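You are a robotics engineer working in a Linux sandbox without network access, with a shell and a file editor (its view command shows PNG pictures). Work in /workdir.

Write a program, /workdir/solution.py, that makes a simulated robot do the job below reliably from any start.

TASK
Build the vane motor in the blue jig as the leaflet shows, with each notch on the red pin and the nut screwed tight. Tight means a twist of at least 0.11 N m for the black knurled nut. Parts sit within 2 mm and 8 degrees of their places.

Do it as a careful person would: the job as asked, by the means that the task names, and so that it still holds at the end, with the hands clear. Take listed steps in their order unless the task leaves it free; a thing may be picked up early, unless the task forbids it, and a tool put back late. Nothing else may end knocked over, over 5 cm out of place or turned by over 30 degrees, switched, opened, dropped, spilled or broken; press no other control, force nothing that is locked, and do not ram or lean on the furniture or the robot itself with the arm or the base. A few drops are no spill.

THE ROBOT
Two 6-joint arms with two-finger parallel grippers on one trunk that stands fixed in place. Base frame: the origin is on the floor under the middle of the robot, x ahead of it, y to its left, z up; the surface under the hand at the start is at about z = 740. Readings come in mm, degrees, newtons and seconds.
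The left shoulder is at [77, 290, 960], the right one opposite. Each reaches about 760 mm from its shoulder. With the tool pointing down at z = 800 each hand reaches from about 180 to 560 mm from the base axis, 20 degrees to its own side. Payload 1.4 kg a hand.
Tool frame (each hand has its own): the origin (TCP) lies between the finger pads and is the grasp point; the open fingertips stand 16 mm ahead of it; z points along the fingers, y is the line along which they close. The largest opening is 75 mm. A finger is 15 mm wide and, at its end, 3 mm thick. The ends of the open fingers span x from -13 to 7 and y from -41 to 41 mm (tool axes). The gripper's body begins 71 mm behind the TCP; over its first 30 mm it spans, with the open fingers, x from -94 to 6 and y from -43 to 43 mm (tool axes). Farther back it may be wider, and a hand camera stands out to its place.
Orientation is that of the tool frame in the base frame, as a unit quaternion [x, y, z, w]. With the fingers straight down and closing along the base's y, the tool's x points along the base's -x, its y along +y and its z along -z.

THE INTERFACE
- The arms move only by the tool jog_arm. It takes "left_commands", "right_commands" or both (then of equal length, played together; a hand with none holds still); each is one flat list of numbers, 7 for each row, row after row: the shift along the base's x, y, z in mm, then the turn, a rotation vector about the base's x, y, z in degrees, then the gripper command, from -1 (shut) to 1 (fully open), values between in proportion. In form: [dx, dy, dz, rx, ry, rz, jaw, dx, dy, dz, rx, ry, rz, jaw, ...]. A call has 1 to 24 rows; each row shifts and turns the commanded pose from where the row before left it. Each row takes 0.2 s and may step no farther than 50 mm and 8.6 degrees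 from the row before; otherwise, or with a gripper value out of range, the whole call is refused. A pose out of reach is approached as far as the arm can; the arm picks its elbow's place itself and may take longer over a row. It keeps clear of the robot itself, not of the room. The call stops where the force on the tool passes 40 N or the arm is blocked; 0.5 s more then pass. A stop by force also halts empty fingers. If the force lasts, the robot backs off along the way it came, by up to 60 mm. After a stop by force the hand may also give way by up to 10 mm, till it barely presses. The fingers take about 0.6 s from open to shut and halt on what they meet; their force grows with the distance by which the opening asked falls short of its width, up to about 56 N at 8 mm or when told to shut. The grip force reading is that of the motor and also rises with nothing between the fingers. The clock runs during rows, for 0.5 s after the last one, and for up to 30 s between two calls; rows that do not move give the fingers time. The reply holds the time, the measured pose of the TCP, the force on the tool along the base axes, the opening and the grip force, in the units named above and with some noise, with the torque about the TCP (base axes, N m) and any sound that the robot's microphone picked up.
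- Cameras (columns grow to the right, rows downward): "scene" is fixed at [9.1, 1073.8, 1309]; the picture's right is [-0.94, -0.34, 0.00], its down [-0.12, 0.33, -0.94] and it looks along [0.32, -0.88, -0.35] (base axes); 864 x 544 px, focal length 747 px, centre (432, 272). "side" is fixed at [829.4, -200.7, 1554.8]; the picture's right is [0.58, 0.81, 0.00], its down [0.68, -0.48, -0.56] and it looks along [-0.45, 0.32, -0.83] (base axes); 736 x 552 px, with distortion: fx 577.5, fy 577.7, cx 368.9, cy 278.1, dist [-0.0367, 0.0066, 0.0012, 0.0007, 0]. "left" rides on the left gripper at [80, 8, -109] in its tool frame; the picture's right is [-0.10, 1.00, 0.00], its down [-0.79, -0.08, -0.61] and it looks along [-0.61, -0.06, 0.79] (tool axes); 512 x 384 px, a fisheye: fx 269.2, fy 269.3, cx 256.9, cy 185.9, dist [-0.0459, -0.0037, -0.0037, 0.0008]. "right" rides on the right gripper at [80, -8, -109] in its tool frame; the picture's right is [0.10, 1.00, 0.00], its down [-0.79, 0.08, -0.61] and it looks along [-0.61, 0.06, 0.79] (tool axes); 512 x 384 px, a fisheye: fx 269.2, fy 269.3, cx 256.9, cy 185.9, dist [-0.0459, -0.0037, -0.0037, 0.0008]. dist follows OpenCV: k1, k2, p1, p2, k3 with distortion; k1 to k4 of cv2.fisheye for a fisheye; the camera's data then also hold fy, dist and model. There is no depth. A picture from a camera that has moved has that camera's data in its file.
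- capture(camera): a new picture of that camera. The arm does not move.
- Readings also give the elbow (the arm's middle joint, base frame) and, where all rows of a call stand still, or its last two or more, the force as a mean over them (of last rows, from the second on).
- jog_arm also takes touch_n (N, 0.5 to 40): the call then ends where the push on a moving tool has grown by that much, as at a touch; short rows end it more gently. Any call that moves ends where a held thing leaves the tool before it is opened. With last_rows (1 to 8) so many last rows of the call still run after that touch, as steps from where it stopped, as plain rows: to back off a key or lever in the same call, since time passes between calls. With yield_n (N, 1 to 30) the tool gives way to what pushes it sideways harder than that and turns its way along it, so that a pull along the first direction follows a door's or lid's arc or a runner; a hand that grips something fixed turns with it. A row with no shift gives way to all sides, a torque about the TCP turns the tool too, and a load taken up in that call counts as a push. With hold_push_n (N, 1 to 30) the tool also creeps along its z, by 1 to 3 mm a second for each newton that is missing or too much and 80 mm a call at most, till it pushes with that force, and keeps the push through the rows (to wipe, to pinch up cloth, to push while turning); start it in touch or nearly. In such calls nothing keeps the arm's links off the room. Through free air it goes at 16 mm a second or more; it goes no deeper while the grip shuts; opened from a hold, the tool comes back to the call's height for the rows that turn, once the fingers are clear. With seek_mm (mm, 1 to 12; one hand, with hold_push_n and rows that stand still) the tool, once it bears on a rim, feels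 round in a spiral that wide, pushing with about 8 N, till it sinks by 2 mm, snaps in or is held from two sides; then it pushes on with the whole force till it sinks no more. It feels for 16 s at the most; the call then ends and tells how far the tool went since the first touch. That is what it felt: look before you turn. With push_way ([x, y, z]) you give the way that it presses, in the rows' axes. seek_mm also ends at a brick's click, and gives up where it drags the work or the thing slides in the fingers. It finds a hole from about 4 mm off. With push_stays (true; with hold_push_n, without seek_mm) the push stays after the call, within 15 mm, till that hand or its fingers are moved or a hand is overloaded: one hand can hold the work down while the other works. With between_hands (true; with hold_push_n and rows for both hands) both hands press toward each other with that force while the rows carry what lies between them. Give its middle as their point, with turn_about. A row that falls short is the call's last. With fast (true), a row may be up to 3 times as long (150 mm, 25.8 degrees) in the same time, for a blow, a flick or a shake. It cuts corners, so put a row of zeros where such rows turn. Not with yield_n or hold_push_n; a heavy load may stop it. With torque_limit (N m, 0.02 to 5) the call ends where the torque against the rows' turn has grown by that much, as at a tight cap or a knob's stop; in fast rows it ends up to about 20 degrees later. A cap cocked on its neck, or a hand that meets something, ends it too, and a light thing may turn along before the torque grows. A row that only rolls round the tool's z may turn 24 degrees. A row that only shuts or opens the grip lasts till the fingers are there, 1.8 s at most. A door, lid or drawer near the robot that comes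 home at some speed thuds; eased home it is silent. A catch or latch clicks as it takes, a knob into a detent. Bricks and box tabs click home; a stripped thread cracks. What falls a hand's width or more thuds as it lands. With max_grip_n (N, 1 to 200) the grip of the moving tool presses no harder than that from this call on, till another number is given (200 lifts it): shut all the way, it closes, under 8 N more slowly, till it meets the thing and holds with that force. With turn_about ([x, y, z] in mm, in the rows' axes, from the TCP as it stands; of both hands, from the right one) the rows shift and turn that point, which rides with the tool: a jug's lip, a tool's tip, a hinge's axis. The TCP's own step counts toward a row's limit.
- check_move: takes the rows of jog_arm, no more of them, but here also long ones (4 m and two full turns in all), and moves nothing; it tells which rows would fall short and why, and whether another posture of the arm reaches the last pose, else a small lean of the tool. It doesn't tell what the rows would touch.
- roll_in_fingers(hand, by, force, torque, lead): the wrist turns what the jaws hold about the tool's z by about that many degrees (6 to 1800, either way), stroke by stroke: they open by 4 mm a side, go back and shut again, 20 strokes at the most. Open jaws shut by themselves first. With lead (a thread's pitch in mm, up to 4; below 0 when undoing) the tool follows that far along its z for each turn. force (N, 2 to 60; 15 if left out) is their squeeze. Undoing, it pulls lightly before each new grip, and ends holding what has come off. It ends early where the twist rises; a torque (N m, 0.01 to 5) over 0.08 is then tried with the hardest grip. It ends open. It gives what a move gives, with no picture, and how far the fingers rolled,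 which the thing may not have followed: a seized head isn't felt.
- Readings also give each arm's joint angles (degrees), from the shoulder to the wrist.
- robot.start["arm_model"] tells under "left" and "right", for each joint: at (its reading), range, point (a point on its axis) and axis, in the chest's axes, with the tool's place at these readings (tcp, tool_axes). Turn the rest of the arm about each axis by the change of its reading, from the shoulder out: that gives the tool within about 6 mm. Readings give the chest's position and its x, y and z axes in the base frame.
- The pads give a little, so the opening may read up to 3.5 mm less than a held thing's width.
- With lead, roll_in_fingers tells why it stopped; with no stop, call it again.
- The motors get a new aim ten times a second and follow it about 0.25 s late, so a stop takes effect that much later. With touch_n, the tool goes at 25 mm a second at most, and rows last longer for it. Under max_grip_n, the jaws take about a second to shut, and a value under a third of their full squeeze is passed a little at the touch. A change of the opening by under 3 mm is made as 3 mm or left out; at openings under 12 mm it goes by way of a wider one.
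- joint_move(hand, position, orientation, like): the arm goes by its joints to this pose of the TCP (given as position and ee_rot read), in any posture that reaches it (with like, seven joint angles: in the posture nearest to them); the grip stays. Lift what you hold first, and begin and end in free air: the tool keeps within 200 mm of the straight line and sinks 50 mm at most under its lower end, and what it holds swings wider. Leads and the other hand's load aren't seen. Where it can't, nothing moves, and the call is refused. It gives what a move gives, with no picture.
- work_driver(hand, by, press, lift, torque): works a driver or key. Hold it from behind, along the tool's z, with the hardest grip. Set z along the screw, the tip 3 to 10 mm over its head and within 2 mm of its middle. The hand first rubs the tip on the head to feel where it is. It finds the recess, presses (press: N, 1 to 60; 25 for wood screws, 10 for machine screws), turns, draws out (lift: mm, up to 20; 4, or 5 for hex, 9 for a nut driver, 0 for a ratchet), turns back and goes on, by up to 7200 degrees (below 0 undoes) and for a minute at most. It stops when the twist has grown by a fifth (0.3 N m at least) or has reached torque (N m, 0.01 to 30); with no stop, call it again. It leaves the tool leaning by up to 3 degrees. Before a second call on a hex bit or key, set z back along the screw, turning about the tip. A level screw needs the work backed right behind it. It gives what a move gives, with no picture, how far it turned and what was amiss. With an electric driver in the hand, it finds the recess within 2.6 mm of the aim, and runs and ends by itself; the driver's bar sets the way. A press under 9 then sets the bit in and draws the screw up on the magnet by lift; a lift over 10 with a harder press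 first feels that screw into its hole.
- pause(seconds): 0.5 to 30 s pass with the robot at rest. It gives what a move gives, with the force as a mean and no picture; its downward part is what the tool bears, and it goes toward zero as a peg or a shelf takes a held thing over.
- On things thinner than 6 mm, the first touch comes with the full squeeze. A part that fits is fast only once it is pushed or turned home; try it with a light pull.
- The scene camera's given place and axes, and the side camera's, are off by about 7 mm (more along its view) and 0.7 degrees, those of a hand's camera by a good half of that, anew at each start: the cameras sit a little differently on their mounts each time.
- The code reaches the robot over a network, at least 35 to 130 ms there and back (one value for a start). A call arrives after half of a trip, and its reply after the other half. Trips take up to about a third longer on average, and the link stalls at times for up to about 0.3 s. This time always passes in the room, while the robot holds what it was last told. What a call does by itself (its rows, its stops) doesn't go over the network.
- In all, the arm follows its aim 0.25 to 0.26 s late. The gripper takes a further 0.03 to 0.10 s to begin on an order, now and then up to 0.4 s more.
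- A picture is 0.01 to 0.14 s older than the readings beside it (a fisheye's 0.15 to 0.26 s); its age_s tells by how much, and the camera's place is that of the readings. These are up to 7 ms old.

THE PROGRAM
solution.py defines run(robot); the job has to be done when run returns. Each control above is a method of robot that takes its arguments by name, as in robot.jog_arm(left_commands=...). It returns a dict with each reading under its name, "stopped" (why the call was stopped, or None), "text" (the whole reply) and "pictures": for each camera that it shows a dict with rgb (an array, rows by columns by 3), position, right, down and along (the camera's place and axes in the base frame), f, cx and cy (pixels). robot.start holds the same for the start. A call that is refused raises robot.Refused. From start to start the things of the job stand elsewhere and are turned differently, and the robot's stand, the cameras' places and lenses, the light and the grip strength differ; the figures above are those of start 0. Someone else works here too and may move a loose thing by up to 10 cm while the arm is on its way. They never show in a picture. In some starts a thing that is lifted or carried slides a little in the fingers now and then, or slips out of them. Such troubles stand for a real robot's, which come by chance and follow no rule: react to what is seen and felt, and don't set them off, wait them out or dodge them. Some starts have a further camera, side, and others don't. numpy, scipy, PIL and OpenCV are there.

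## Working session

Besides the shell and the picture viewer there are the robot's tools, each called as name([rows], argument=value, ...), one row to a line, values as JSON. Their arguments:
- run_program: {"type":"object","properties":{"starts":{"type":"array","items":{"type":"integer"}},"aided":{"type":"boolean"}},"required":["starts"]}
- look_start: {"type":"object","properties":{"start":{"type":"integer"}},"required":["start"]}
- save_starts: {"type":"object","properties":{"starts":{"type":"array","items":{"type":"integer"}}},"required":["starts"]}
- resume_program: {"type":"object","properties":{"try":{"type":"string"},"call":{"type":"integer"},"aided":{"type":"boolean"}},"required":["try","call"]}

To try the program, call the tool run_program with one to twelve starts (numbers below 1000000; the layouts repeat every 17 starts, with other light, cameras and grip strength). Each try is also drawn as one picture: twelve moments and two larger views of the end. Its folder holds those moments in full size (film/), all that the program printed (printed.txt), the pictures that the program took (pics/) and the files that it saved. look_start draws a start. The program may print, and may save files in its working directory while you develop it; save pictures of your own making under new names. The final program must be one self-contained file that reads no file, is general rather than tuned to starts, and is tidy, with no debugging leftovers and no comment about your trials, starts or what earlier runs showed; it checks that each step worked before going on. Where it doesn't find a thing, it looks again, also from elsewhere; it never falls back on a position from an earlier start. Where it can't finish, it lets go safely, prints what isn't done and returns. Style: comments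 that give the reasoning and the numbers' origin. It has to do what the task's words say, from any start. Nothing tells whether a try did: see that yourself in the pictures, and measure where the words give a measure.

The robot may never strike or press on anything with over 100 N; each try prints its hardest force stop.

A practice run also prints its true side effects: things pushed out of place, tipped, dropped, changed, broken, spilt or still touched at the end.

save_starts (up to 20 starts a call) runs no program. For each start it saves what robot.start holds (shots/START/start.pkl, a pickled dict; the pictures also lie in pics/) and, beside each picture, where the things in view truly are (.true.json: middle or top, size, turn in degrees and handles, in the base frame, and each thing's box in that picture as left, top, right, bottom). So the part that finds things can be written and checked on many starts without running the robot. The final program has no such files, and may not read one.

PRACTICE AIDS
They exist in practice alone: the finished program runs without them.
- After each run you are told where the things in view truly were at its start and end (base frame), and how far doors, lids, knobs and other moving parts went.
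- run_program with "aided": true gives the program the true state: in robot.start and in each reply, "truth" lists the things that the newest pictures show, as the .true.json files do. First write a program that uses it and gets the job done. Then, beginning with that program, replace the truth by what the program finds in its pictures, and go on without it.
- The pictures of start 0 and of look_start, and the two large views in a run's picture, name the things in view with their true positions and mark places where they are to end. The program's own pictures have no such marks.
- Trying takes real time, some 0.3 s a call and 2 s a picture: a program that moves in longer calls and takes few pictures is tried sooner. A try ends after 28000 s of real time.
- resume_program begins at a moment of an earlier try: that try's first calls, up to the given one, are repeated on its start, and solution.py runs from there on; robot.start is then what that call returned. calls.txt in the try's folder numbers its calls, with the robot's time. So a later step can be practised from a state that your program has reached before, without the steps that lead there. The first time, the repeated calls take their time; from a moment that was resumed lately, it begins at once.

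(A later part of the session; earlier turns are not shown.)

```bash
cd /workdir && cat src/a_geometry.py src/b_vision.py
```

```text
"""Builds the vane motor in the blue jig, part by part, as the leaflet shows.

The arms are soft and their readings are degrees off, while the parts fit
within half a millimetre. So every thing is located by fitting the edges of its
model to the hand cameras' pictures, each arm is calibrated on the fixed jig,
and the last tenths of a millimetre are left to light contact.

Lengths are in mm. Poses are 4 x 4 matrices. Angles are in radians, except for
yaws, leans and the constants, which are in degrees.
"""
import itertools

import cv2
import numpy as np
from scipy.spatial.transform import Rotation

TABLE = 740.0  # height of the bench top, as the task gives it
UP = np.array([0.0, 0.0, 1.0])


class Trouble(Exception):
    """A step did not work; the text says what was seen or felt."""


# ---------------------------------------------------------------- poses
# Most of these also take whole arrays of poses, so that many grips can be judged at once.

CROSS = np.cross(np.eye(3)[:, None], np.eye(3))


def skew(vector):
    return np.einsum('ijk,...j->...ik', CROSS, vector)


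def rotation(vector):
    turn, angle = skew(vector), np.linalg.norm(vector, axis=-1)[..., None, None] / np.pi
    return np.eye(3) + np.sinc(angle) * turn + np.sinc(angle / 2) ** 2 / 2 * turn @ turn


def rotation_vector(matrix):
    sine = np.einsum('ijk,...kj->...i', CROSS, matrix) / 2
    angle = np.arctan2(np.linalg.norm(sine, axis=-1), (np.einsum('...ii', matrix) - 1) / 2)
    return sine / np.sinc(angle / np.pi)[..., None]


def squared(axes):
    """The rotation whose columns are nearest to three rounded axes."""
    left, _, right = np.linalg.svd(np.transpose(axes))
    return left @ right


def pose(position=(0, 0, 0), axes=np.eye(3)):
    result = np.zeros(np.broadcast_shapes(np.shape(position)[:-1], axes.shape[:-2]) + (4, 4))
    result[..., :3, :3], result[..., :3, 3], result[..., 3, 3] = axes, position, 1
    return result


def upright(x, y, z, yaw=0.0):
    return pose((x, y, z), rotation(UP * np.radians(yaw)))


def inverse(frame):
    return np.linalg.inv(frame)


def carry(frame, points):
    return np.asarray(points) @ frame[:3, :3].T + frame[:3, 3]


def moved(frame, twist):
    """The frame shifted by twist[:3] and turned about its origin by twist[3:]."""
    return pose(frame[..., :3, 3] + twist[..., :3], rotation(twist[..., 3:]) @ frame[..., :3, :3])


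def raised(frame, height):
    return pose(UP * height) @ frame


def gap(start, end):
    """The twist that moves one frame onto another."""
    turn = end[..., :3, :3] @ start[..., :3, :3].swapaxes(-1, -2)
    return np.concatenate([end[..., :3, 3] - start[..., :3, 3], rotation_vector(turn)], -1)


def lever(offset):
    """Turns a twist about one point into the twist about a point that lies at this offset."""
    result = np.eye(6)
    result[:3, 3:] = -skew(offset)
    return result


def yaw_of(frame):
    return np.degrees(np.arctan2(frame[..., 1, 0] - frame[..., 0, 1], frame[..., 0, 0] + frame[..., 1, 1]))


def tilt_of(frame):
    return np.degrees(np.arccos(np.clip(frame[2, 2], -1, 1)))


def wrapped(degrees, period=360):
    return (degrees + period / 2) % period - period / 2


def ramp(value, low, high):
    """0 at low and beyond, 1 at high and beyond."""
    return np.clip((value - low) / (high - low), 0, 1)


def apart(first, second):
    """Level distance between two frames."""
    return np.linalg.norm(first[:2, 3] - second[:2, 3])


def tool_axes(yaw, lean):
    """Fingers down with their wide side toward yaw, the tips swung forward by lean."""
    return rotation(UP * np.radians(yaw)) @ rotation([0, np.pi - np.radians(lean), 0])


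def heading(tool):
    """The yaw that tool_axes was given."""
    return yaw_of(tool * [-1, 1, -1, 1])


def spread(shift, turn):
    """Six standard deviations of a pose, from millimetres and degrees."""
    return np.r_[np.ones(3) * shift, np.ones(3) * np.radians(turn)]


# ---------------------------------------------------------------- models of the things

SPACING = 1.6  # between samples on an edge: 3 pixels at the fingertips


class Prism:
    """An upright column, round (size is a radius) or square-cornered (two sides)."""

    def __init__(self, size, foot, top, at=(0, 0), mode='add'):
        self.round = np.isscalar(size)
        self.half = size if self.round else np.array(size) / 2
        self.foot, self.top, self.at, self.mode = foot, top, np.array(at, float), mode

    def holds(self, points):
        x, y, z = points[:, 0] - self.at[0], points[:, 1] - self.at[1], points[:, 2]
        if self.round:
            within = x * x + y * y < self.half ** 2
        else:
            within = (np.abs(x) < self.half[0]) & (np.abs(y) < self.half[1])
        return within & (z > self.foot) & (z < self.top)

    def levels(self):
        """Heights at which upright edges are sampled; too short ones are left out."""
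        count = int((self.top - self.foot) / SPACING)
        return np.linspace(self.foot, self.top, count + 2)[1:-1] if count > 2 else []

    def edges(self):
        """Rows of a point and the normals of the two faces that meet in it."""
        if self.round:
            angles = np.linspace(0, 2 * np.pi, int(2 * np.pi * self.half / SPACING) + 4, False)
            rim = [(self.half * n, n) for n in np.c_[np.cos(angles), np.sin(angles)]]
        else:
            rim = [(self.half * (side * n + along * n[::-1]), side * n)
                   for n in np.eye(2) for side in (1, -1)
                   for along in np.linspace(-1, 1, int(2 * self.half @ n[::-1] / SPACING) + 3)[1:-1]]
        rows = [[*(xy + self.at), z, *n, 0, *UP] for z in (self.foot, self.top) for xy, n in rim]
        if not self.round:
            rows += [[*(self.half * [x, y] + self.at), z, 1, 0, 0, 0, 1, 0]
                     for x in (1, -1) for y in (1, -1) for z in self.levels()]
        return np.array(rows)


class Shape:
    """A thing made of prisms, with its foot at z = 0 and any notch toward +x."""

    def __init__(self, name, *prisms):
        self.name, self.prisms = name, prisms
        rows = [prism.edges() for prism in prisms]
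        source = np.repeat(np.arange(len(rows)), [len(row) for row in rows])
        points, first, second = np.split(np.concatenate(rows), 3, axis=1)
        self.low, self.high = points.min(0) - 0.1, points.max(0) + 0.1
        # A real edge has matter in one or three of the four quarters round it.
        quarters = sum(self.holds(points + 0.05 * (a * first + b * second)).astype(int)
                       for a in (1, -1) for b in (1, -1))
        painted = np.array([p.mode == 'paint' for p in prisms])[source] & (quarters == 2)
        real = (quarters % 2 == 1) | (painted & ~self.holds(points + 0.05 * UP))
        real &= (points[:, 2] > 0) | (name != 'holder')  # its white foot is lost in its own shadow
        self.points, self.tangents = points[real], np.cross(second, first)[real]
        self.source = source[real]
        self.radius = np.linalg.norm(self.points[:, :2], axis=1).max()
        # The outline is what shows from straight above, and so from most sides.
        self.outline = (self.tangents[:, 2] == 0) & (self.points[:, 2] > 1)
        for way in ([0.1, 0, 1], [-0.1, 0, 1], [0, 0.1, 1], [0, -0.1, 1]):
            self.outline &= ~self.hides(self.points, 1e4 * np.array(way))

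    def holds(self, points):
        result = ((points > self.low) & (points < self.high)).all(-1)
        near, solid = points[result], np.zeros(result.sum(), bool)
        for prism in self.prisms:
            if prism.mode != 'paint':
                solid[prism.holds(near)] = prism.mode == 'add'
        result[result] = solid
        return result

    def covers(self, points, margin=0.0):
        """Which points lie under or over the shape, or within the margin of that."""
        xy, result = points[..., :2], False
        for prism in self.prisms:
            if prism.mode == 'add' and prism.round:
                result |= np.linalg.norm(xy - prism.at, axis=-1) < prism.half + margin
            elif prism.mode == 'add':
                result |= (np.abs(xy - prism.at) < prism.half + margin).all(-1)
        return result

    def hides(self, points, eye):
        """Which points (in this shape's frame) it hides from the eye."""
        rays = eye - points
        rays /= np.linalg.norm(rays, axis=1)[:, None]
        steps = np.r_[0.3, 1, np.arange(2, 110, 1.7)]
        return self.holds(points[:, None] + rays[:, None] * steps[:, None]).any(1)

    def seen_from(self, eye):
        """Points, tangents and prism numbers of the edges and silhouettes in view."""
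        rows = [np.c_[self.points, self.tangents, self.source]]
        for number, prism in enumerate(self.prisms):
            if prism.round and prism.mode == 'add':
                way = eye[:2] - prism.at
                opening = np.arccos(min(1, prism.half / np.linalg.norm(way)))
                for angle in np.arctan2(way[1], way[0]) + np.array([opening, -opening]):
                    xy = prism.at + prism.half * np.array([np.cos(angle), np.sin(angle)])
                    rows += [[[*xy, z, *UP, number]] for z in prism.levels()]
        rows = np.concatenate(rows)
        rows = rows[~self.hides(rows[:, :3], eye)]
        return rows[:, :3], rows[:, 3:6], rows[:, 6]


# The sizes were measured by fitting these models to pictures from many sides.
RED_PIN = (27.74, 0)
JIG = Shape(
    'jig', Prism((89, 89), 0, 5.7), Prism((133, 23), 0, 4.7),
    Prism(4.15, 4.7, 7.4, (57, 0)), Prism(4.15, 4.7, 7.4, (-57, 0)), Prism(39.7, 5.7, 23.7),
    Prism(15.6, 19.5, 23.7, mode='cut'), Prism((9.5, 9.5), 8, 19.5, mode='cut'),
    Prism(2.3, 23.7, 64, RED_PIN),
    Prism(2.42, 23.7, 64, (-24.26, 20.55)), Prism(2.42, 23.7, 64, (-24.26, -20.55)))
BEARING = Shape('bearing', Prism(14, 0, 8), Prism(6.5, 0, 8, mode='cut'),
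                Prism(11.8, 0, 8, mode='paint'), Prism(8.4, 0, 8, mode='paint'))
LOWER_PLATE = Shape('lower plate', Prism(29, 0, 10), Prism(7, 0, 10, mode='cut'),
                    Prism((8, 6.1), 0, 10, (28.6, 0), 'cut'))
UPPER_PLATE = Shape('upper plate', *LOWER_PLATE.prisms, Prism(15.6, 6, 10, mode='cut'))
CYLINDER = Shape('cylinder', Prism(29, 0, 24), Prism(22.4, 0, 24, (-2, 0), 'cut'),
                 Prism((8, 6.1), 0, 24, (28.6, 0), 'cut'))
ROTOR = Shape(
    'rotor', Prism(19.7, 26.2, 49.5),
    *(Prism((14, 4.8), 26.2, 49.5, (x, 0), 'cut') for x in (16.2, -16.2)),
    *(Prism((4.8, 14), 26.2, 49.5, (0, y), 'cut') for y in (16.2, -16.2)),
    Prism(5.9, 49.5, 62.5), Prism(3.8, 62.5, 76), Prism(5.9, 12, 26.2), Prism((8, 8), 0, 12))
VANE = Shape('vane', Prism((10, 4), 0, 23))
NUT = Shape('nut', Prism(13.4, 5.5, 16), Prism(11.1, 0, 5.5), Prism(3.7, 0, 16, mode='cut'))
HOLDER = Shape('holder', Prism((192, 48), 0, 10.7), Prism((48, 48), 0, 32.7, (72, 0)),
               Prism(6.5, 10, 32.7, (72, 0), 'cut'))
VANE_SLOTS = (-80, -46, -12, 22)  # along the holder; each vane stands across it, 4 mm over its foot


class Thing:
    """A shape and where it is believed to be; for a vane in the holder, also its slot."""

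    def __init__(self, shape, frame, slot=None):
        self.shape, self.frame, self.slot = shape, frame, slot


TIPS = np.array([[7, 0, 16], [-6, 0, 16]])  # the ends of the fingertips' edge, in the tool frame


class Fingers:
    """The gripper at one opening, in the tool frame, as measured in its own pictures."""

    DEPTHS = [-16, 0, 8, 12, 20, 35, 52]                 # behind the TCP
    THICK = [2.8, 5.6, 6.9, 7.7, 11.05, 17.2, 24.5]
    BACK = [-6, -21, -29, -33, -41, -60, -96]            # the wide side's edge
    FRONT = 7                                            # the flat side, toward the camera

    def __init__(self, opening):
        self.half = opening / 2

    def corners(self, side):
        return np.array([[x, side * (self.half + y), -depth]
                         for depth, thick, back in zip(self.DEPTHS, self.THICK, self.BACK)
                         for x, y in ((self.FRONT, 0), (self.FRONT, thick), (back, 0))])

    def clearance(self, points):
        """About how far the nearest of the points is from fingers, body and camera."""
        x, y, depth = points[..., 0], np.abs(points[..., 1]) - self.half, -points[..., 2]
        finger = np.max([x - self.FRONT, 0.7 * (np.interp(depth, self.DEPTHS, self.BACK) - x),
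                         -y, y - np.interp(depth, self.DEPTHS, self.THICK), -16 - depth], axis=0)
        body = np.max([50 - depth, x - 10, -98 - x, y + self.half - 65], axis=0)
        camera = (np.abs((points - [87, 0, -118]) @ rotation([0, -0.66, 0])) - [24, 26, 14]).max(-1)
        return np.min([finger, body, camera], axis=(0, -1))

    def seen_from(self, eye):
        """The silhouettes: the flat side's outer edge, the inner face's far edge, the tip."""
        rows = []
        for side in (1, -1):
            outer = np.arange(-14.5, 42, 1.5)
            outer = np.c_[0 * outer + self.FRONT,
                          side * (self.half + np.interp(outer, self.DEPTHS, self.THICK)), -outer]
            inner = np.linspace([-12, side * (self.half + 0.7), 11], [-40, side * (self.half + 0.7), -30], 25)
            tip = np.linspace([7, side * (self.half + 1.2), 16], [7, side * (self.half + 1.8), 16], 8)
            rows += [np.c_[line, np.gradient(line, axis=0)] for line in (outer, inner, tip)]
        rows = np.concatenate(rows)
        return rows[:, :3], rows[:, 3:] / np.linalg.norm(rows[:, 3:], axis=1)[:, None], 0 * rows[:, 0]


# ---------------------------------------------------------------- pictures

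def sample(image, pixels, kind=cv2.INTER_LINEAR):
    """The image at a two-dimensional array of pixel positions; zero outside it."""
    return cv2.remap(image, pixels.astype(np.float32), None, kind)


def edge_field(image, blur):
    """Per pixel the cosine and sine of twice the gradient's angle, faded where it is weak."""
    smooth = cv2.GaussianBlur(image, (0, 0), blur)
    dx, dy = (cv2.Sobel(smooth, cv2.CV_32F, *order, scale=1 / 8) for order in ((1, 0), (0, 1)))
    xx, yy, xy = (dx * dx).sum(2), (dy * dy).sum(2), (dx * dy).sum(2)
    return np.dstack([xx - yy, 2 * xy]) / (xx + yy + 12)[..., None]


class Picture:
    """One picture of a hand camera. Its place follows the arm's newest calibration."""

    def __init__(self, arm, data):
        self.arm, self.lens = arm, data
        self.rgb = data['rgb'].astype(np.float32)
        self.joints = arm.joints
        self.fingers = Fingers(arm.opening)
        self.edges = edge_field(self.rgb, 0.9)
        self.free = self.free_part()
        self.locate()

    def locate(self):
        self.tool = self.arm.truly(self.joints)
        self.camera = self.tool @ self.arm.eye()

    def free_part(self):
        """1 where neither the gripper (all rows from 268 on) nor the lens's rim shows."""
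        rows, columns = np.indices(self.rgb.shape[:2])
        hidden = (rows > 268) | (np.hypot(columns - self.lens['cx'], rows - self.lens['cy']) > 262)
        hidden = hidden.astype(np.uint8)
        for side in (1, -1):
            corners = self.through_lens(carry(inverse(self.arm.eye()), self.fingers.corners(side)))
            for k in range(0, len(corners) - 3, 3):
                cv2.fillConvexPoly(hidden, cv2.convexHull(np.int32(corners[k:k + 6].round())), 1)
        hidden[[0, -1]] = hidden[:, [0, -1]] = 1
        return 1 - cv2.dilate(hidden, np.ones((5, 5))).astype(np.float32)

    def through_lens(self, points):
        radius = np.hypot(points[..., 0], points[..., 1]) + 1e-9
        angle = np.minimum(np.arctan2(radius, points[..., 2]), 1.4)
        scale = angle * np.polyval([*self.lens['dist'][::-1], 1], angle * angle) / radius
        return np.stack([self.lens['f'] * scale * points[..., 0] + self.lens['cx'],
                         self.lens['fy'] * scale * points[..., 1] + self.lens['cy']], -1)

    def project(self, points):
        return self.through_lens(carry(inverse(self.camera), points))

    def shows(self, points):
        return sample(self.free, self.project(points)[None])[0] > 0.9

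    def colours(self, points):
        return sample(self.rgb, self.project(points)[None])[0]

    def red(self, points):
        """Which points show the vanes' red: 1.7 to 2.4 times their green, where bronze has 1.2."""
        colours = self.colours(points)
        return (colours[:, 0] > 1.45 * colours[:, 1]) & self.shows(points)

    def in_view(self, points, blockers):
        """Which points none of the blockers hides."""
        free = np.ones(len(points), bool)
        for thing in blockers:
            if free.any():
                local = inverse(thing.frame)
                free[free] = ~thing.shape.hides(carry(local, points[free]), carry(local, self.camera[:3, 3]))
        return free

    def across(self, points, tangents):
        """Pixels of edge points, the edges' normals there, and the pixels per mm along them."""
        pixels = self.project(points)
        along = (self.project(points + 0.01 * tangents) - pixels) / 0.01
        length = np.linalg.norm(along, axis=1) + 1e-9
        return pixels, along[:, ::-1] * [1, -1] / length[:, None], length

    def nearest_edges(self, pixels, normals, reach):
        """How far along each normal the likeliest edge lies, and how strong it is."""
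        steps = np.arange(-reach - 1, reach + 1.01, 0.5)
        line = pixels[:, None] + normals[:, None] * steps[:, None]
        profile = sum(sample(self.rgb, line + k * normals[:, None, ::-1] * [1, -1], cv2.INTER_CUBIC)
                      for k in (-1, 0, 1)) / 3
        change = (profile[:, 3:] - profile[:, :-3]) / 1.5
        slope = np.linalg.norm(change, axis=2)
        before, peak, after = slope[:, :-2], slope[:, 1:-1], slope[:, 2:]
        strength = np.where((peak > before) & (peak >= after) & (peak > 3.5), peak, 0)
        offset = steps[1:-4] + 0.75 + np.clip(
            0.25 * (before - after) / np.minimum(before - 2 * peak + after, -1e-6), -0.5, 0.5)
        # The lens spreads the brighter side over the darker one by up to a quarter pixel.
        offset += 0.17 * np.sign(change.sum(2))[:, 1:-1] * np.minimum(strength / 40, 1.5)
        merit = strength / (strength + 10) * np.exp(-0.5 * (offset / (0.6 * reach)) ** 2)
        best = np.arange(len(pixels)), merit.argmax(1)
        return offset[best], strength[best]


def usable_edges(shape, frame, picture, blockers):
    """The shape's edge samples that nothing hides and no neighbouring edge blurs."""
    points, tangents, source = shape.seen_from(carry(inverse(frame), picture.camera[:3, 3]))
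    world = carry(frame, points)
    good = picture.shows(world) | isinstance(shape, Fingers)
    good[good] = picture.in_view(world[good], blockers)
    pixels, normals, length = picture.across(world[good], tangents[good] @ frame[:3, :3].T)
    aside = np.abs(normals @ pixels.T - (normals * pixels).sum(1)[:, None])
    close = np.linalg.norm(pixels[:, None] - pixels, axis=2) ** 2 - aside ** 2 < 1.6 ** 2
    blurred = (close & (aside > 0.7) & (aside < 2.8)).any(1)
    # From afar that leaves too little of a bearing, but its rings blur alike on all sides.
    good[good] = ~(blurred & (blurred.sum() < 0.6 * len(blurred))) & (length > 0.3)
    return points[good], tangents[good], source[good]


class Fit:
    """Pulls a shape from a guessed pose onto the edges in some pictures.

    doubt holds the guess's six standard deviations along the given axes. The
    results are frame, information (of the pictures alone, for one pixel of
    noise), count of samples, and support, the share of them that found an edge.
    """

    def __init__(self, shape, guess, pictures, doubt, axes=np.eye(3), blockers=(), reach=4):
        turn = np.kron(np.eye(2), axes)
        prior = turn @ np.diag(1 / doubt ** 2) @ turn.T
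        self.frame = guess
        for number, pixels in enumerate((reach, reach, 3, 2, 2)):
            if number % 2 == 0:
                edges = [usable_edges(shape, self.frame, p, blockers) for p in pictures]
            rows = [self.measure(p, *e, pixels) for p, e in zip(pictures, edges) if len(e[0])]
            rows = np.concatenate(rows) if rows else np.zeros((0, 9))
            slopes, offset, strength, self.source = rows[:, :6], *rows[:, 6:].T
            twist = np.zeros(6)
            for width in (0.5 * pixels, 0.3 * pixels, 0.2 * pixels):
                weight = strength / (strength + 15) / (1 + ((offset - slopes @ twist) / width) ** 2)
                self.information = slopes.T * weight @ slopes
                twist = np.linalg.solve(self.information + prior,
                                        slopes.T @ (weight * offset) + prior @ gap(self.frame, guess))
            self.frame = moved(self.frame, twist)
        self.found = (strength > 0) & (np.abs(offset - slopes @ twist) < 0.8)
        self.count = len(rows)
        self.support = self.found.sum() / (self.count + 5)

    def measure(self, picture, points, tangents, source, reach):
        world = carry(self.frame, points)
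        pixels, normals, _ = picture.across(world, tangents @ self.frame[:3, :3].T)
        slopes = np.stack([((picture.project(world + 0.01 * way) - pixels) * normals).sum(1) / 0.01
                           for way in np.eye(3)], 1)
        return np.column_stack([slopes, np.cross(world - self.frame[:3, 3], slopes),
                                *picture.nearest_edges(pixels, normals, reach), source])

    def support_of(self, prism):
        own = self.source == prism
        return self.found[own].sum() / (own.sum() + 3)


def best_fit(shape, guesses, picture, doubt, **options):
    """Edges lie a few pixels apart, so a fit may catch on the wrong one; several starts cure that."""
    return max((Fit(shape, guess, [picture], doubt, **options) for guess in guesses),
               key=lambda fit: fit.support)


def search(shape, guess, pictures, span, step, yaws=(0,), most=120):
    """Poses round the guess, one for each yaw, the best match of the outline first."""
    line = np.linspace(-span, span, 2 * int(span / step) + 1)
    shifts = np.stack(np.meshgrid(line, line, [0]), -1).reshape(-1, 3)
    chosen = np.flatnonzero(shape.outline)[::shape.outline.sum() // most + 1]
    results = []
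    for yaw in yaws:
        frame = guess @ upright(0, 0, 0, yaw)
        points = carry(frame, shape.points[chosen])
        match, count = 0, len(chosen) / 4  # a glimpse of a few samples is not a match
        for picture in pictures:
            x, y = picture.across(points, shape.tangents[chosen] @ frame[:3, :3].T)[1].T
            pixels = picture.project(points + shifts[:, None])
            free = sample(picture.free, pixels)
            agreement = (sample(picture.edges, pixels) * np.c_[x * x - y * y, 2 * x * y]).sum(2)
            match, count = match + (agreement * free).sum(1), count + free.sum(1)
        score = match / count
        results.append((score.max(), pose(shifts[score.argmax()]) @ frame))
    return [frame for _, frame in sorted(results, key=lambda result: -result[0])]
```

```bash
cd /workdir && cat src/c_arm.py src/d_bench.py
```

```text
# ---------------------------------------------------------------- the arms

JOINTS = [0, 1, 3, 4, 5, 6]  # of the seven that the robot lists, one is fixed
SHOULDER, WRIST = 1, [3, 4, 5]
# How far friction lets each joint trail its aim, measured by small steps; each arm refines it.
TRAIL = np.radians([0.25, 0.75, 0.6, 0.45, 0.5, 0.35])
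# A pulse of one row moves a wrist joint once it passes the trail, then by 1 / 2.3 of the rest.
PULSE_GAIN = 2.3
STIFFNESS = np.array([80, 80, 80, 40, 10, 10]) * 1000.0  # N mm per radian, from the force readings
SAFE = TABLE + 100  # the tallest thing, the finished motor, stands 88 mm high
# The robot lets no corner of the open fingers, the gripper or the camera come
# nearer than x = 163 under z = 850, where its own beam is (found with check_move).
BEAM_X, BEAM_Z = 163 + 4, 850 + 4
HAND = np.array([[x, side * y, z, 1] for side in (1, -1) for x, y, z in (
    (7, 44, 16), (-6, 44, 16), (7, 56, -35), (-60, 56, -35), (10, 65, -50), (-98, 65, -50),
    (104, 18, -118), (95, 18, -97))]).T
# An arm's unknown errors, in this order, and how large each tends to be.
OFFSET, SAG, BASE, EYE = slice(0, 6), slice(6, 12), slice(12, 15), slice(15, 21)
ERROR_SIZES = np.r_[np.radians([2.5] * 6), np.radians([0.01, 0.3, 0.3, 0.6, 0.6, 0.01]) / 100,
                    [8, 5, 5], spread(4, 0.4)]


class Kinematics:
    """Where one arm's tool is for given joint readings, as the motors have it and in truth."""

    def __init__(self, start, hand):
        self.hand, self.side = hand, 1 if hand == 'left' else -1
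        model, camera = start['arm_model'][hand], start['pictures'][hand]
        chest = pose(start['chest position'], squared(start['chest axes']))
        self.zero = np.radians(model['at'])[JOINTS]
        self.limits = np.radians(model['range'])[JOINTS].T
        self.pivots = carry(chest, model['point'])[JOINTS]
        axes = np.array(model['axis'])[JOINTS] @ chest[:3, :3].T
        self.axes = axes / np.linalg.norm(axes, axis=1)[:, None]
        self.home = chest @ pose(model['tcp'], squared(model['tool_axes']))
        self.mount = inverse(self.home) @ pose(
            camera['position'], squared([camera['right'], camera['down'], camera['along']]))
        self.errors = np.zeros(len(ERROR_SIZES))

    def chain(self, joints):
        """The tool's pose by the model, and its twist for a unit turn of each joint."""
        turns, pivots = rotation(self.axes * (joints - self.zero)[..., None]), self.pivots[..., None]
        links = pose((pivots - turns @ pivots)[..., 0], turns)
        frames = np.stack(list(itertools.accumulate(np.moveaxis(links, -3, 0), np.matmul)), -3)
        tool = frames[..., -1, :, :] @ self.home
        axes = frames[..., :3, :3] @ self.axes[..., None]
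        arms = (frames[..., :3, :3] @ pivots)[..., 0] + frames[..., :3, 3] - tool[..., None, :3, 3]
        return tool, np.concatenate([skew(arms) @ axes, axes], -2)[..., 0].swapaxes(-1, -2)

    def solve(self, frame, joints):
        """Joint angles for a pose, starting from the given ones, and whether they reach it."""
        weight = np.array([1, 1, 1, 200, 200, 200])
        for _ in range(16):
            tool, slopes = self.chain(joints)
            error, slopes = (gap(tool, frame) * weight)[..., None], slopes.swapaxes(-1, -2) * weight
            size = np.linalg.norm(error, axis=-2, keepdims=True)
            if size.max() < 0.02:
                break
            normal = slopes @ slopes.swapaxes(-1, -2) + np.eye(6) * np.minimum(100, 5 * size)
            step = np.linalg.solve(normal, slopes @ error)[..., 0]
            step *= 0.6 / np.maximum(0.6, np.abs(step).max(-1, keepdims=True))
            joints = np.clip(joints + step, *self.limits)
        return joints, size[..., 0, 0] < 0.02

    def levers(self, joints):
        """The lever of the hand's weight about each joint; the weight sits 100 mm behind the TCP."""
        tool, slopes = self.chain(joints)
        return -(slopes[..., :3, :] + 100 * skew(tool[..., :3, 2]) @ slopes[..., 3:, :])[..., 2, :]

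    def true_joints(self, joints):
        joints = joints + self.errors[OFFSET]
        return joints + self.errors[SAG] * self.levers(joints)

    def truly(self, joints):
        return pose(self.errors[BASE]) @ self.chain(self.true_joints(joints))[0]

    def eye(self):
        """The camera in the tool frame."""
        return moved(self.mount, self.errors[EYE])

    def joints_for(self, frames):
        """The readings at which the tool is truly at these poses, and the degrees left to any limit.

        Those are -inf where a pose is out of reach. The elbow counts as at its limit when it is
        bent by 12 degrees: a straighter arm cannot be steered along its length.
        """
        way = frames[..., :2, 3] - self.pivots[0, :2]
        azimuth = np.degrees(np.arctan2(way[..., 1], way[..., 0]))
        roll = wrapped(heading(frames) - azimuth)
        guess = np.stack(np.broadcast_arrays(-self.side * azimuth, 40, 75, 60, 90, self.side * roll), -1)
        joints, reached = self.solve(pose(-self.errors[BASE]) @ frames, np.radians(guess))
        joints = joints - self.errors[SAG] * self.levers(joints) - self.errors[OFFSET]
        low = np.maximum(self.limits[0], np.radians([-180, -180, 12, -180, 0, -180]))
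        room = np.degrees(np.minimum(joints - low, self.limits[1] - joints).min(-1))
        hand = self.chain(joints)[0] @ HAND
        clear = ((hand[..., 0, :] > BEAM_X) | (hand[..., 2, :] > BEAM_Z)).all(-1)
        return joints, np.where(reached & clear, room, -np.inf)

    def reaching(self, frame):
        """The readings for a pose; if it is too far the wrist leans in, if too near the hand moves out."""
        joints, room = self.joints_for(frame)
        if room > 1:
            return joints
        way = np.r_[frame[:2, 3] - self.pivots[0, :2], 0]
        axis = np.cross(way, UP) / np.linalg.norm(way)
        changes = [change for size in np.r_[0.5:6:0.5, 6:45:3] for change in (
            np.r_[0, 0, 0, np.radians(size) * axis], [2 * size, 0, 0, 0, 0, 0],
            np.r_[0, 0, 0, np.radians(size) * UP], np.r_[0, 0, 0, np.radians(-size) * UP])]
        joints, room = self.joints_for(moved(frame, np.array(changes)))
        if room.max() <= 1:
            raise Trouble(f'the {self.hand} arm cannot reach {frame[:3, 3].round()}')
        return joints[np.argmax(room > 1)]

    def straight(self, start, goal):
        """Joint waypoints, 20 mm apart, of the straight way between two poses."""
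        twist = gap(start, goal)
        count = int(np.linalg.norm(twist[:3]) / 20) + 1
        return [self.reaching(moved(start, twist * (k + 1) / count)) for k in range(count)]


class Arm(Kinematics):
    """Moves one arm. Every move is laid out in joint angles, because friction acts joint by joint."""

    def __init__(self, robot, hand):
        super().__init__(robot.start, hand)
        self.robot, self.rows = robot, []
        self.aim, self.jaw, self.load = self.zero.copy(), 1.0, 0.0
        self.bias, self.trail = np.zeros(6), TRAIL.copy()  # bias: against unmodelled weight
        self.breakaway = TRAIL[WRIST]
        self.note(robot.start)

    def note(self, reply):
        """Keeps the readings of a reply: the angles, good to 0.06 degrees, refined by the pose."""
        self.reply = reply
        listed = np.radians(reply[self.hand + '_joint angles'])[JOINTS]
        read = pose(reply[self.hand + '_position'], Rotation.from_quat(reply[self.hand + '_ee_rot']).as_matrix())
        tool, slopes = self.chain(listed)
        weight = np.radians(0.06) / spread(0.15, 0.06)
        error, slopes = gap(tool, read) * weight, slopes * weight[:, None]
        self.joints = listed + np.linalg.solve(slopes.T @ slopes + np.eye(6), slopes.T @ error)
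        self.opening = reply[self.hand + '_grip_width']

    def tool(self):
        return self.truly(self.joints)

    def slopes_at(self, point):
        """The twist of a point of the tool for a unit turn of each joint."""
        tool, slopes = self.chain(self.true_joints(self.joints))
        return lever(tool[:3, :3] @ point) @ slopes

    def resting(self, joints):
        """The aims that hold the joints there, midway in their friction, with the load in the hand."""
        return joints + self.bias + self.load * self.chain(joints)[1][..., 2, :] / STIFFNESS

    def queue(self, aims):
        """Adds rows that take the command through these joint aims; a step over the limits is split."""
        for aim in np.clip(aims, *self.limits):
            whole = gap(self.chain(self.aim)[0], self.chain(aim)[0])
            count = int(max(np.linalg.norm(whole[:3]) / 48, np.degrees(np.linalg.norm(whole[3:])) / 8.3)) + 1
            frames = self.chain(np.linspace(self.aim, aim, count + 1))[0]
            self.rows += [[*step[:3], *np.degrees(step[3:]), self.jaw]
                          for step in gap(frames[:-1], frames[1:]).round(9)]
            self.aim = aim

    def play(self, **options):
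        """Sends the queued rows."""
        rows, self.rows = self.rows, []
        for first in range(0, len(rows), 24):
            commands = {self.hand + '_commands': np.ravel(rows[first:first + 24]).tolist()}
            self.note(self.robot.jog_arm(**commands, **options))
            if self.reply['stopped'] or 'out of reach' in self.reply['text']:
                why = self.reply['stopped'] or 'out of reach'
                if 'torque_limit' in options:  # the caller expects the stop, and regains after letting go
                    self.aim = self.joints.copy()
                    return
                print('!! STOP call', LOG.base + len(LOG.log), [line for line in self.reply['text'].split('\n') if not line.startswith(('left_', 'right_', 'chest'))])  # DEBUG
                self.regain()
                raise Trouble(f'the {self.hand} arm fell short: {why}')

    def regain(self):
        """After a stop the robot's command is unknown; a joint move to the present pose sets it anew."""
        self.aim = self.joints.copy()
        try:
            self.note(self.robot.joint_move(
                hand=self.hand, position=self.reply[self.hand + '_position'],
                orientation=self.reply[self.hand + '_ee_rot'], like=self.reply[self.hand + '_joint angles']))
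        except self.robot.Refused as refusal:
            print('Going on from the measured pose:', refusal)

    def glide(self, path, speed):
        """Queues a ride through joint aims at up to speed (mm/s; 4 mm count as a degree of the tool).

        It always ends at 30 mm/s, so that the joints always trail alike when they stop.
        """
        path = np.array([self.aim, *path])
        twists = (self.chain((path[1:] + path[:-1]) / 2)[1] @ np.diff(path, axis=0)[..., None])[..., 0]
        lengths = np.maximum(np.linalg.norm(twists[:, :3], axis=1), 4 * np.degrees(np.linalg.norm(twists[:, 3:], axis=1)))
        marks = np.r_[0, np.cumsum(lengths + 1e-3)]
        for count in itertools.count(1):
            row = np.arange(count)
            pace = np.minimum(np.minimum(12 + 10 * row, 6 + 7 * row[::-1]), 0.2 * speed)
            if pace.sum() >= marks[-1]:
                break
        at = np.cumsum(pace) / pace.sum() * marks[-1]
        self.queue(np.stack([np.interp(at, marks, column) for column in path.T], 1))

    def follow(self, path, speed=160, free=True, **options):
        """Goes through joint waypoints, each aim leading by what its joint trails.

        free: nothing is touched, so a joint that was running at the end shows by its miss
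        how far off its lead is.
        """
        path = np.array([self.joints, *path])
        steps = np.diff(path, axis=0)
        lead = self.trail * np.tanh(3 * steps / self.trail)
        self.queue([self.resting(path[0]) + lead[0]])
        self.glide(self.resting(path[1:]) + lead, speed)
        self.queue([self.aim] * 2)
        self.play(**options)
        miss = np.clip(path[-1] - self.joints, -0.01, 0.01) * (free & (np.abs(steps[-1]) > 1.2 * self.trail))
        self.bias += 0.2 * miss
        self.trail = np.clip(self.trail + 0.2 * miss * np.sign(steps[-1]), 0.5 * TRAIL, 2 * TRAIL)
        LOG.notes.append(('follow', len(LOG.log), steps[-1], path[-1] - self.joints, self.bias.copy(), self.trail.copy(), free, self.load))  # DEBUG

    def line(self, goal, speed=80, free=True):
        """Moves the tool straight to a pose."""
        self.follow(self.straight(self.tool(), goal), speed, free)

    def drop_in(self, goal):
        """Comes down onto a pose anew from 10 mm above: a short, direct move would end in a jump."""
        self.follow([self.reaching(raised(goal, 10)), self.reaching(goal)], 60)

    def touch_down(self, goal):
        """Goes down to a pose and beyond, and tells whether something stopped the tool.

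        A free move ends at most 4 mm high. The last aim, 14 mm beyond, presses with 6 N.
        """
        for depth in (8, 14):
            self.line(raised(goal, -depth), 30, False)
            if self.tool()[2, 3] > goal[2, 3] - depth + 4.5:
                return True
        return False

    def travel(self, goal, hang=0.0):
        """Goes up to the safe height, across by the joints and down. hang: of a load, under the tips."""
        level = SAFE + 18 + hang
        start = self.tool()
        if apart(start, goal) < 20 and np.linalg.norm(gap(start, goal)[3:]) < 0.15:
            return self.line(goal, 120)
        over = raised(goal, max(0, level - goal[2, 3]))
        path = self.straight(start, raised(start, max(0, level - start[2, 3])))
        for joints in np.linspace(path[-1], self.reaching(over), 9)[1:]:
            between = self.truly(joints)
            path.append(self.reaching(raised(between, max(0, level - between[2, 3]))))
        self.follow(path + self.straight(over, goal) * int(over[2, 3] > goal[2, 3]))

    def peck(self, goal, point, depth, lift):
        """Brings a point of the tool down onto its goal, aiming depth (mm) beyond it.

        Friction makes a slow push end in a jump of millimetres, but a short pulse moves a
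        wrist joint by tenths. So the wrist aims the point (after a lift, if it rests on something)
        and then the shoulder alone comes down. Each millimetre of depth presses with 0.4 N.
        """
        slopes, used = self.slopes_at(point), [SHOULDER, *WRIST]
        error = gap(self.tool() @ pose(point), goal @ pose(point))
        step, start = np.zeros(6), self.joints
        step[used] = np.linalg.solve(slopes[[0, 1, 2, 5]][:, used], error[[0, 1, 2, 5]])
        taps = np.clip(step[WRIST], -0.025, 0.025)
        down = np.eye(6)[SHOULDER] * -np.sign(slopes[2, SHOULDER])
        high = self.resting(start) - lift * down * (self.trail + np.radians(0.8))
        self.queue([high] * (2 if lift else 1))
        high[WRIST] += taps
        pulse = high.copy()
        pulse[WRIST] += self.breakaway * np.tanh(taps / 0.0007) + (PULSE_GAIN - 1) * taps
        low = high.copy()
        low[SHOULDER] = (self.resting(start) + step + down * (self.trail + depth / abs(slopes[2, SHOULDER])))[SHOULDER]
        self.queue([pulse, high, (high + low) / 2, low, low, low])
        self.play()
        # What a tap fell short by shows how much of the pulse went into breaking away.
        short = (taps - (self.joints - start)[WRIST]) * np.sign(taps) * (np.abs(taps) > 0.001)
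        self.breakaway = np.clip(self.breakaway + np.clip(0.7 * short, -0.003, 0.003), 0.002, 0.03)
        LOG.notes.append(('peck', len(LOG.log), step, self.joints - start, self.breakaway.copy()))  # DEBUG

    def set_jaw(self, opening):
        """Sets the opening for the next rows; the 75 mm span the command's range in proportion."""
        self.jaw = opening / 37.5 - 1

    def grip(self, opening):
        """Queues taking the strain off the joints, so that nothing jumps, and then moving the fingers."""
        self.queue([self.resting(self.joints)])
        self.set_jaw(opening)
        self.queue([self.aim] * 2)

    def look(self):
        return Picture(self, self.robot.capture(camera=self.hand)['pictures'][self.hand])


# ---------------------------------------------------------------- finding things, and calibrating on the jig

CELL = 1.5  # of the maps of the bench
GRID = np.stack(np.meshgrid(np.arange(100, 760, CELL), np.arange(-440, 440, CELL), [0.0],
                            indexing='ij'), -1)[:, :, 0]
ON_BENCH = spread([6, 6, 2.5], [0.6, 0.6, 6])  # doubt about a thing that stands on the bench


def ring(inner, outer, length=0, yaw=0):
    """A kernel that averages over a ring, or with a length over a band round a line."""
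    line = np.arange(-int((outer + length / 2) / CELL), int((outer + length / 2) / CELL) + 1) * CELL
    place = (line[:, None] + 1j * line) * np.exp(-1j * np.radians(yaw))
    distance = np.hypot(np.maximum(np.abs(place.real) - length / 2, 0), place.imag)
    kernel = (distance >= inner) & (distance <= outer)
    return np.float32(kernel / kernel.sum()), np.angle(place)


class Map:
    """A picture laid onto the level plane at some height over the bench.

    Colours are logarithms relative to the green bench's, so light and colour cast drop out.
    """

    def __init__(self, picture, height):
        pixels = picture.project(GRID + UP * (TABLE + height))
        self.rgb = sample(picture.rgb, pixels)
        # What lies far off or at a slant is too coarse to count much.
        far = np.linalg.norm(GRID + UP * TABLE - picture.camera[:3, 3], axis=2)
        self.weight = sample(picture.free, pixels) * np.float32(np.minimum(300 / far, 1) ** 4)
        colour = np.log(self.rgb + 8)
        near = self.weight > 0.5 * self.weight.max()
        if near.any():
            green = 2 * colour[..., 1] - colour[..., 0] - colour[..., 2]
            colour -= np.median(colour[near & (green >= np.percentile(green[near], 75))], axis=0)
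        self.light = colour.mean(2)
        self.warm = colour[..., 0] - colour[..., 2]
        self.bare = np.float32((self.light < 0.45) & (np.abs(self.warm) < 0.2))
        self.edges = edge_field(self.rgb, 0.8)

    def mean(self, layer, *band):
        kernel = ring(*band)[0]
        seen = self.weight > 0
        return (cv2.filter2D(layer * seen, -1, kernel)
                / np.maximum(cv2.filter2D(np.float32(seen), -1, kernel), 0.6))

    def circle(self, radius):
        """Near 1 at the middle of a circular edge of this radius."""
        kernel, angle = ring(radius - CELL / 2, radius + CELL / 2)
        edges = self.edges * (self.weight > 0)[..., None]
        return -(cv2.filter2D(edges[..., 0], -1, np.float32(kernel * np.cos(2 * angle)))
                 - cv2.filter2D(edges[..., 1], -1, np.float32(kernel * np.sin(2 * angle))))


# For each shape: the height of its top face, and how much each place of a map looks like it.
# The rotor's slots are edges that run across a circle of 14 mm, and so count below zero.
LOOKS = {
    JIG: (15, lambda m: ramp(m.mean(m.warm, 50, 75) - m.mean(m.warm, 0, 40), 0.1, 1.5)),
    HOLDER: (15, lambda m: np.max([m.mean(m.light, 0, 20, 145, yaw) - m.mean(np.abs(m.light), 34, 44, 145, yaw)
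                                   for yaw in range(0, 180, 12)], axis=0) * 1.5),
    LOWER_PLATE: (10, lambda m: m.circle(29) * ramp(m.mean(m.warm, 17, 26), 0.1, 0.4)),
    BEARING: (8, lambda m: m.circle(14) * ramp(m.mean(m.warm, 8.5, 11.5) - m.mean(m.warm, 17, 22), 0, 0.2)
              * ramp(m.mean(m.warm, 17, 25), 0.6, 0.3)),
    CYLINDER: (24, lambda m: (m.circle(29) + cv2.dilate(m.circle(22.4), np.ones((3, 3)))) / 2
               * ramp(m.mean(np.abs(m.warm), 17, 27), 0.5, 0.2)),
    ROTOR: (49.5, lambda m: (m.circle(19.7) - m.circle(14)) * ramp(np.abs(m.mean(m.warm, 8, 18)), 0.6, 0.3)),
    NUT: (16, lambda m: m.circle(13.4) * ramp(m.mean(m.light, 0, 12), 0.1, -0.4)),
}
LOOKS[UPPER_PLATE] = LOOKS[LOWER_PLATE]


def candidates(shape, pictures, count, taken=()):
    """The places that look most like the shape in all the pictures together."""
    height, likeness = LOOKS[shape]
    score = weight = 0
    for picture in pictures:
        view = Map(picture, height)
        like = likeness(view)
        if shape.radius < 30:  # the leaflet's drawings of parts have no bench round them
            like = like * ramp(view.mean(view.bare, 32, 48), 0.15, 0.4)
        # The widening lets pictures agree that are a few millimetres at odds.
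        score = score + cv2.dilate(np.float32(like), np.ones((3, 3))) * view.weight
        weight = weight + view.weight
    score = cv2.GaussianBlur(score / (weight + 0.3), (0, 0), 1.2)
    for thing in taken:
        if thing.frame[2, 3] < TABLE + 7:
            score[thing.shape.covers(carry(inverse(thing.frame), GRID))] = 0
    places = []
    while len(places) < count and score.max() > 0.1:
        place = GRID.reshape(-1, 3)[score.argmax()]
        places.append((score.max(), upright(*place[:2], TABLE)))
        score[np.linalg.norm(GRID - place, axis=2) < min(1.6 * shape.radius, 70)] = 0
    return places


class Calibration:
    """Works out both arms' errors, and the jig's place, from pictures of the jig and the fingers."""

    def __init__(self, arms):
        self.arms, self.jig, self.sightings = arms, None, []

    def add(self, picture, fit, of_jig):
        seen = inverse(picture.camera) @ fit.frame
        # Neighbouring samples err alike, hence 1.5 pixels where each is good to a fifth.
        noise = 1.5 ** 2 * np.linalg.inv(fit.information + np.diag(1 / spread(50, 20) ** 2))
        self.sightings.append((picture.arm, picture.joints, seen, noise, of_jig))
        for _ in range(2 if len(self.sightings) > 12 else 4):
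            self.improve()
        picture.locate()

    def improve(self):
        """One Gauss-Newton step for the errors of both arms and the jig's x, y and yaw."""
        size = len(ERROR_SIZES)
        prior = 1 / np.r_[ERROR_SIZES, ERROR_SIZES, 100, 100, 1] ** 2
        normal = np.diag(prior)
        pull = -prior * np.r_[self.arms[0].errors, self.arms[1].errors, 0, 0, 0]
        for arm, joints, seen, noise, of_jig in self.sightings:
            tool = arm.truly(joints)
            camera = tool @ arm.eye()
            thing = camera @ seen
            slopes = np.zeros((6, len(prior)))
            own = slopes[:, size * self.arms.index(arm):]
            own[:, EYE] = lever(thing[:3, 3] - camera[:3, 3]) @ np.kron(np.eye(2), tool[:3, :3])
            if of_jig:
                turns = lever(thing[:3, 3] - tool[:3, 3]) @ arm.chain(arm.true_joints(joints))[1]
                own[:, OFFSET], own[:, SAG], own[:3, BASE] = turns, turns * arm.levers(joints), np.eye(3)
                slopes[[0, 1, 5], [-3, -2, -1]] = -1
                noise = noise + np.radians(0.15) ** 2 * turns @ turns.T  # the joints' play
            error = gap(thing, self.jig if of_jig else tool)
            weight = np.linalg.inv(noise + np.diag(spread(0.25, 0.1) ** 2))
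            normal += slopes.T @ weight @ slopes
            pull += slopes.T @ weight @ error
        step = np.linalg.solve(normal, pull)
        for arm, change in zip(self.arms, (step[:size], step[size:-3])):
            arm.errors = arm.errors + change
        if self.jig is not None:
            self.jig = moved(self.jig, np.r_[step[-3:-1], 0, 0, 0, step[-1]])

    def see_fingers(self, picture):
        """The open fingers' outline tells where the camera sits on the hand."""
        picture.locate()
        guesses = [picture.tool @ pose((x, y, 0)) for x in (-3, 0, 3) for y in (-3, 0, 3)]
        fit = best_fit(picture.fingers, guesses, picture, spread(4, 0.5), reach=6)
        if fit.support > 0.6:
            self.add(picture, fit, False)
        return fit

    def see_jig(self, picture, guesses):
        """Fits the jig where the arm's errors are still large; it must show its red pin."""
        picture.locate()
        fit = best_fit(JIG, guesses, picture, spread(15, 3), reach=6)
        pin = picture.colours(carry(fit.frame, [[*RED_PIN, z] for z in range(30, 62, 4)]))
        red = (pin[:, 0] > 1.15 * pin[:, 1]).mean()
        if fit.count < 200 or fit.support < 0.5 or red < 0.3:
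            return None
        if self.jig is None:
            self.jig = upright(*fit.frame[:2, 3], TABLE, yaw_of(fit.frame))
        self.add(picture, fit, True)
        return fit

    def seek_jig(self, picture):
        """Looks for the jig anywhere in one picture, or near its place once that is known."""
        picture.locate()
        if self.jig is not None:
            known = any(arm is picture.arm and of_jig for arm, *_, of_jig in self.sightings)
            if picture.shows(carry(self.jig, JIG.points)).mean() < 0.5:
                return None
            return self.see_jig(picture, search(JIG, self.jig, [picture], 14 if known else 50, 2.5,
                                                (0,) if known else (-5, 0, 5))[:2])
        for _, place in candidates(JIG, [picture], 2):
            found = search(JIG, place, [picture], 15, 2.5, range(0, 180, 5))[:2]
            fit = self.see_jig(picture, [f @ upright(0, 0, 0, yaw) for f in found for yaw in (0, 180)])
            if fit:
                return fit
        return None
```

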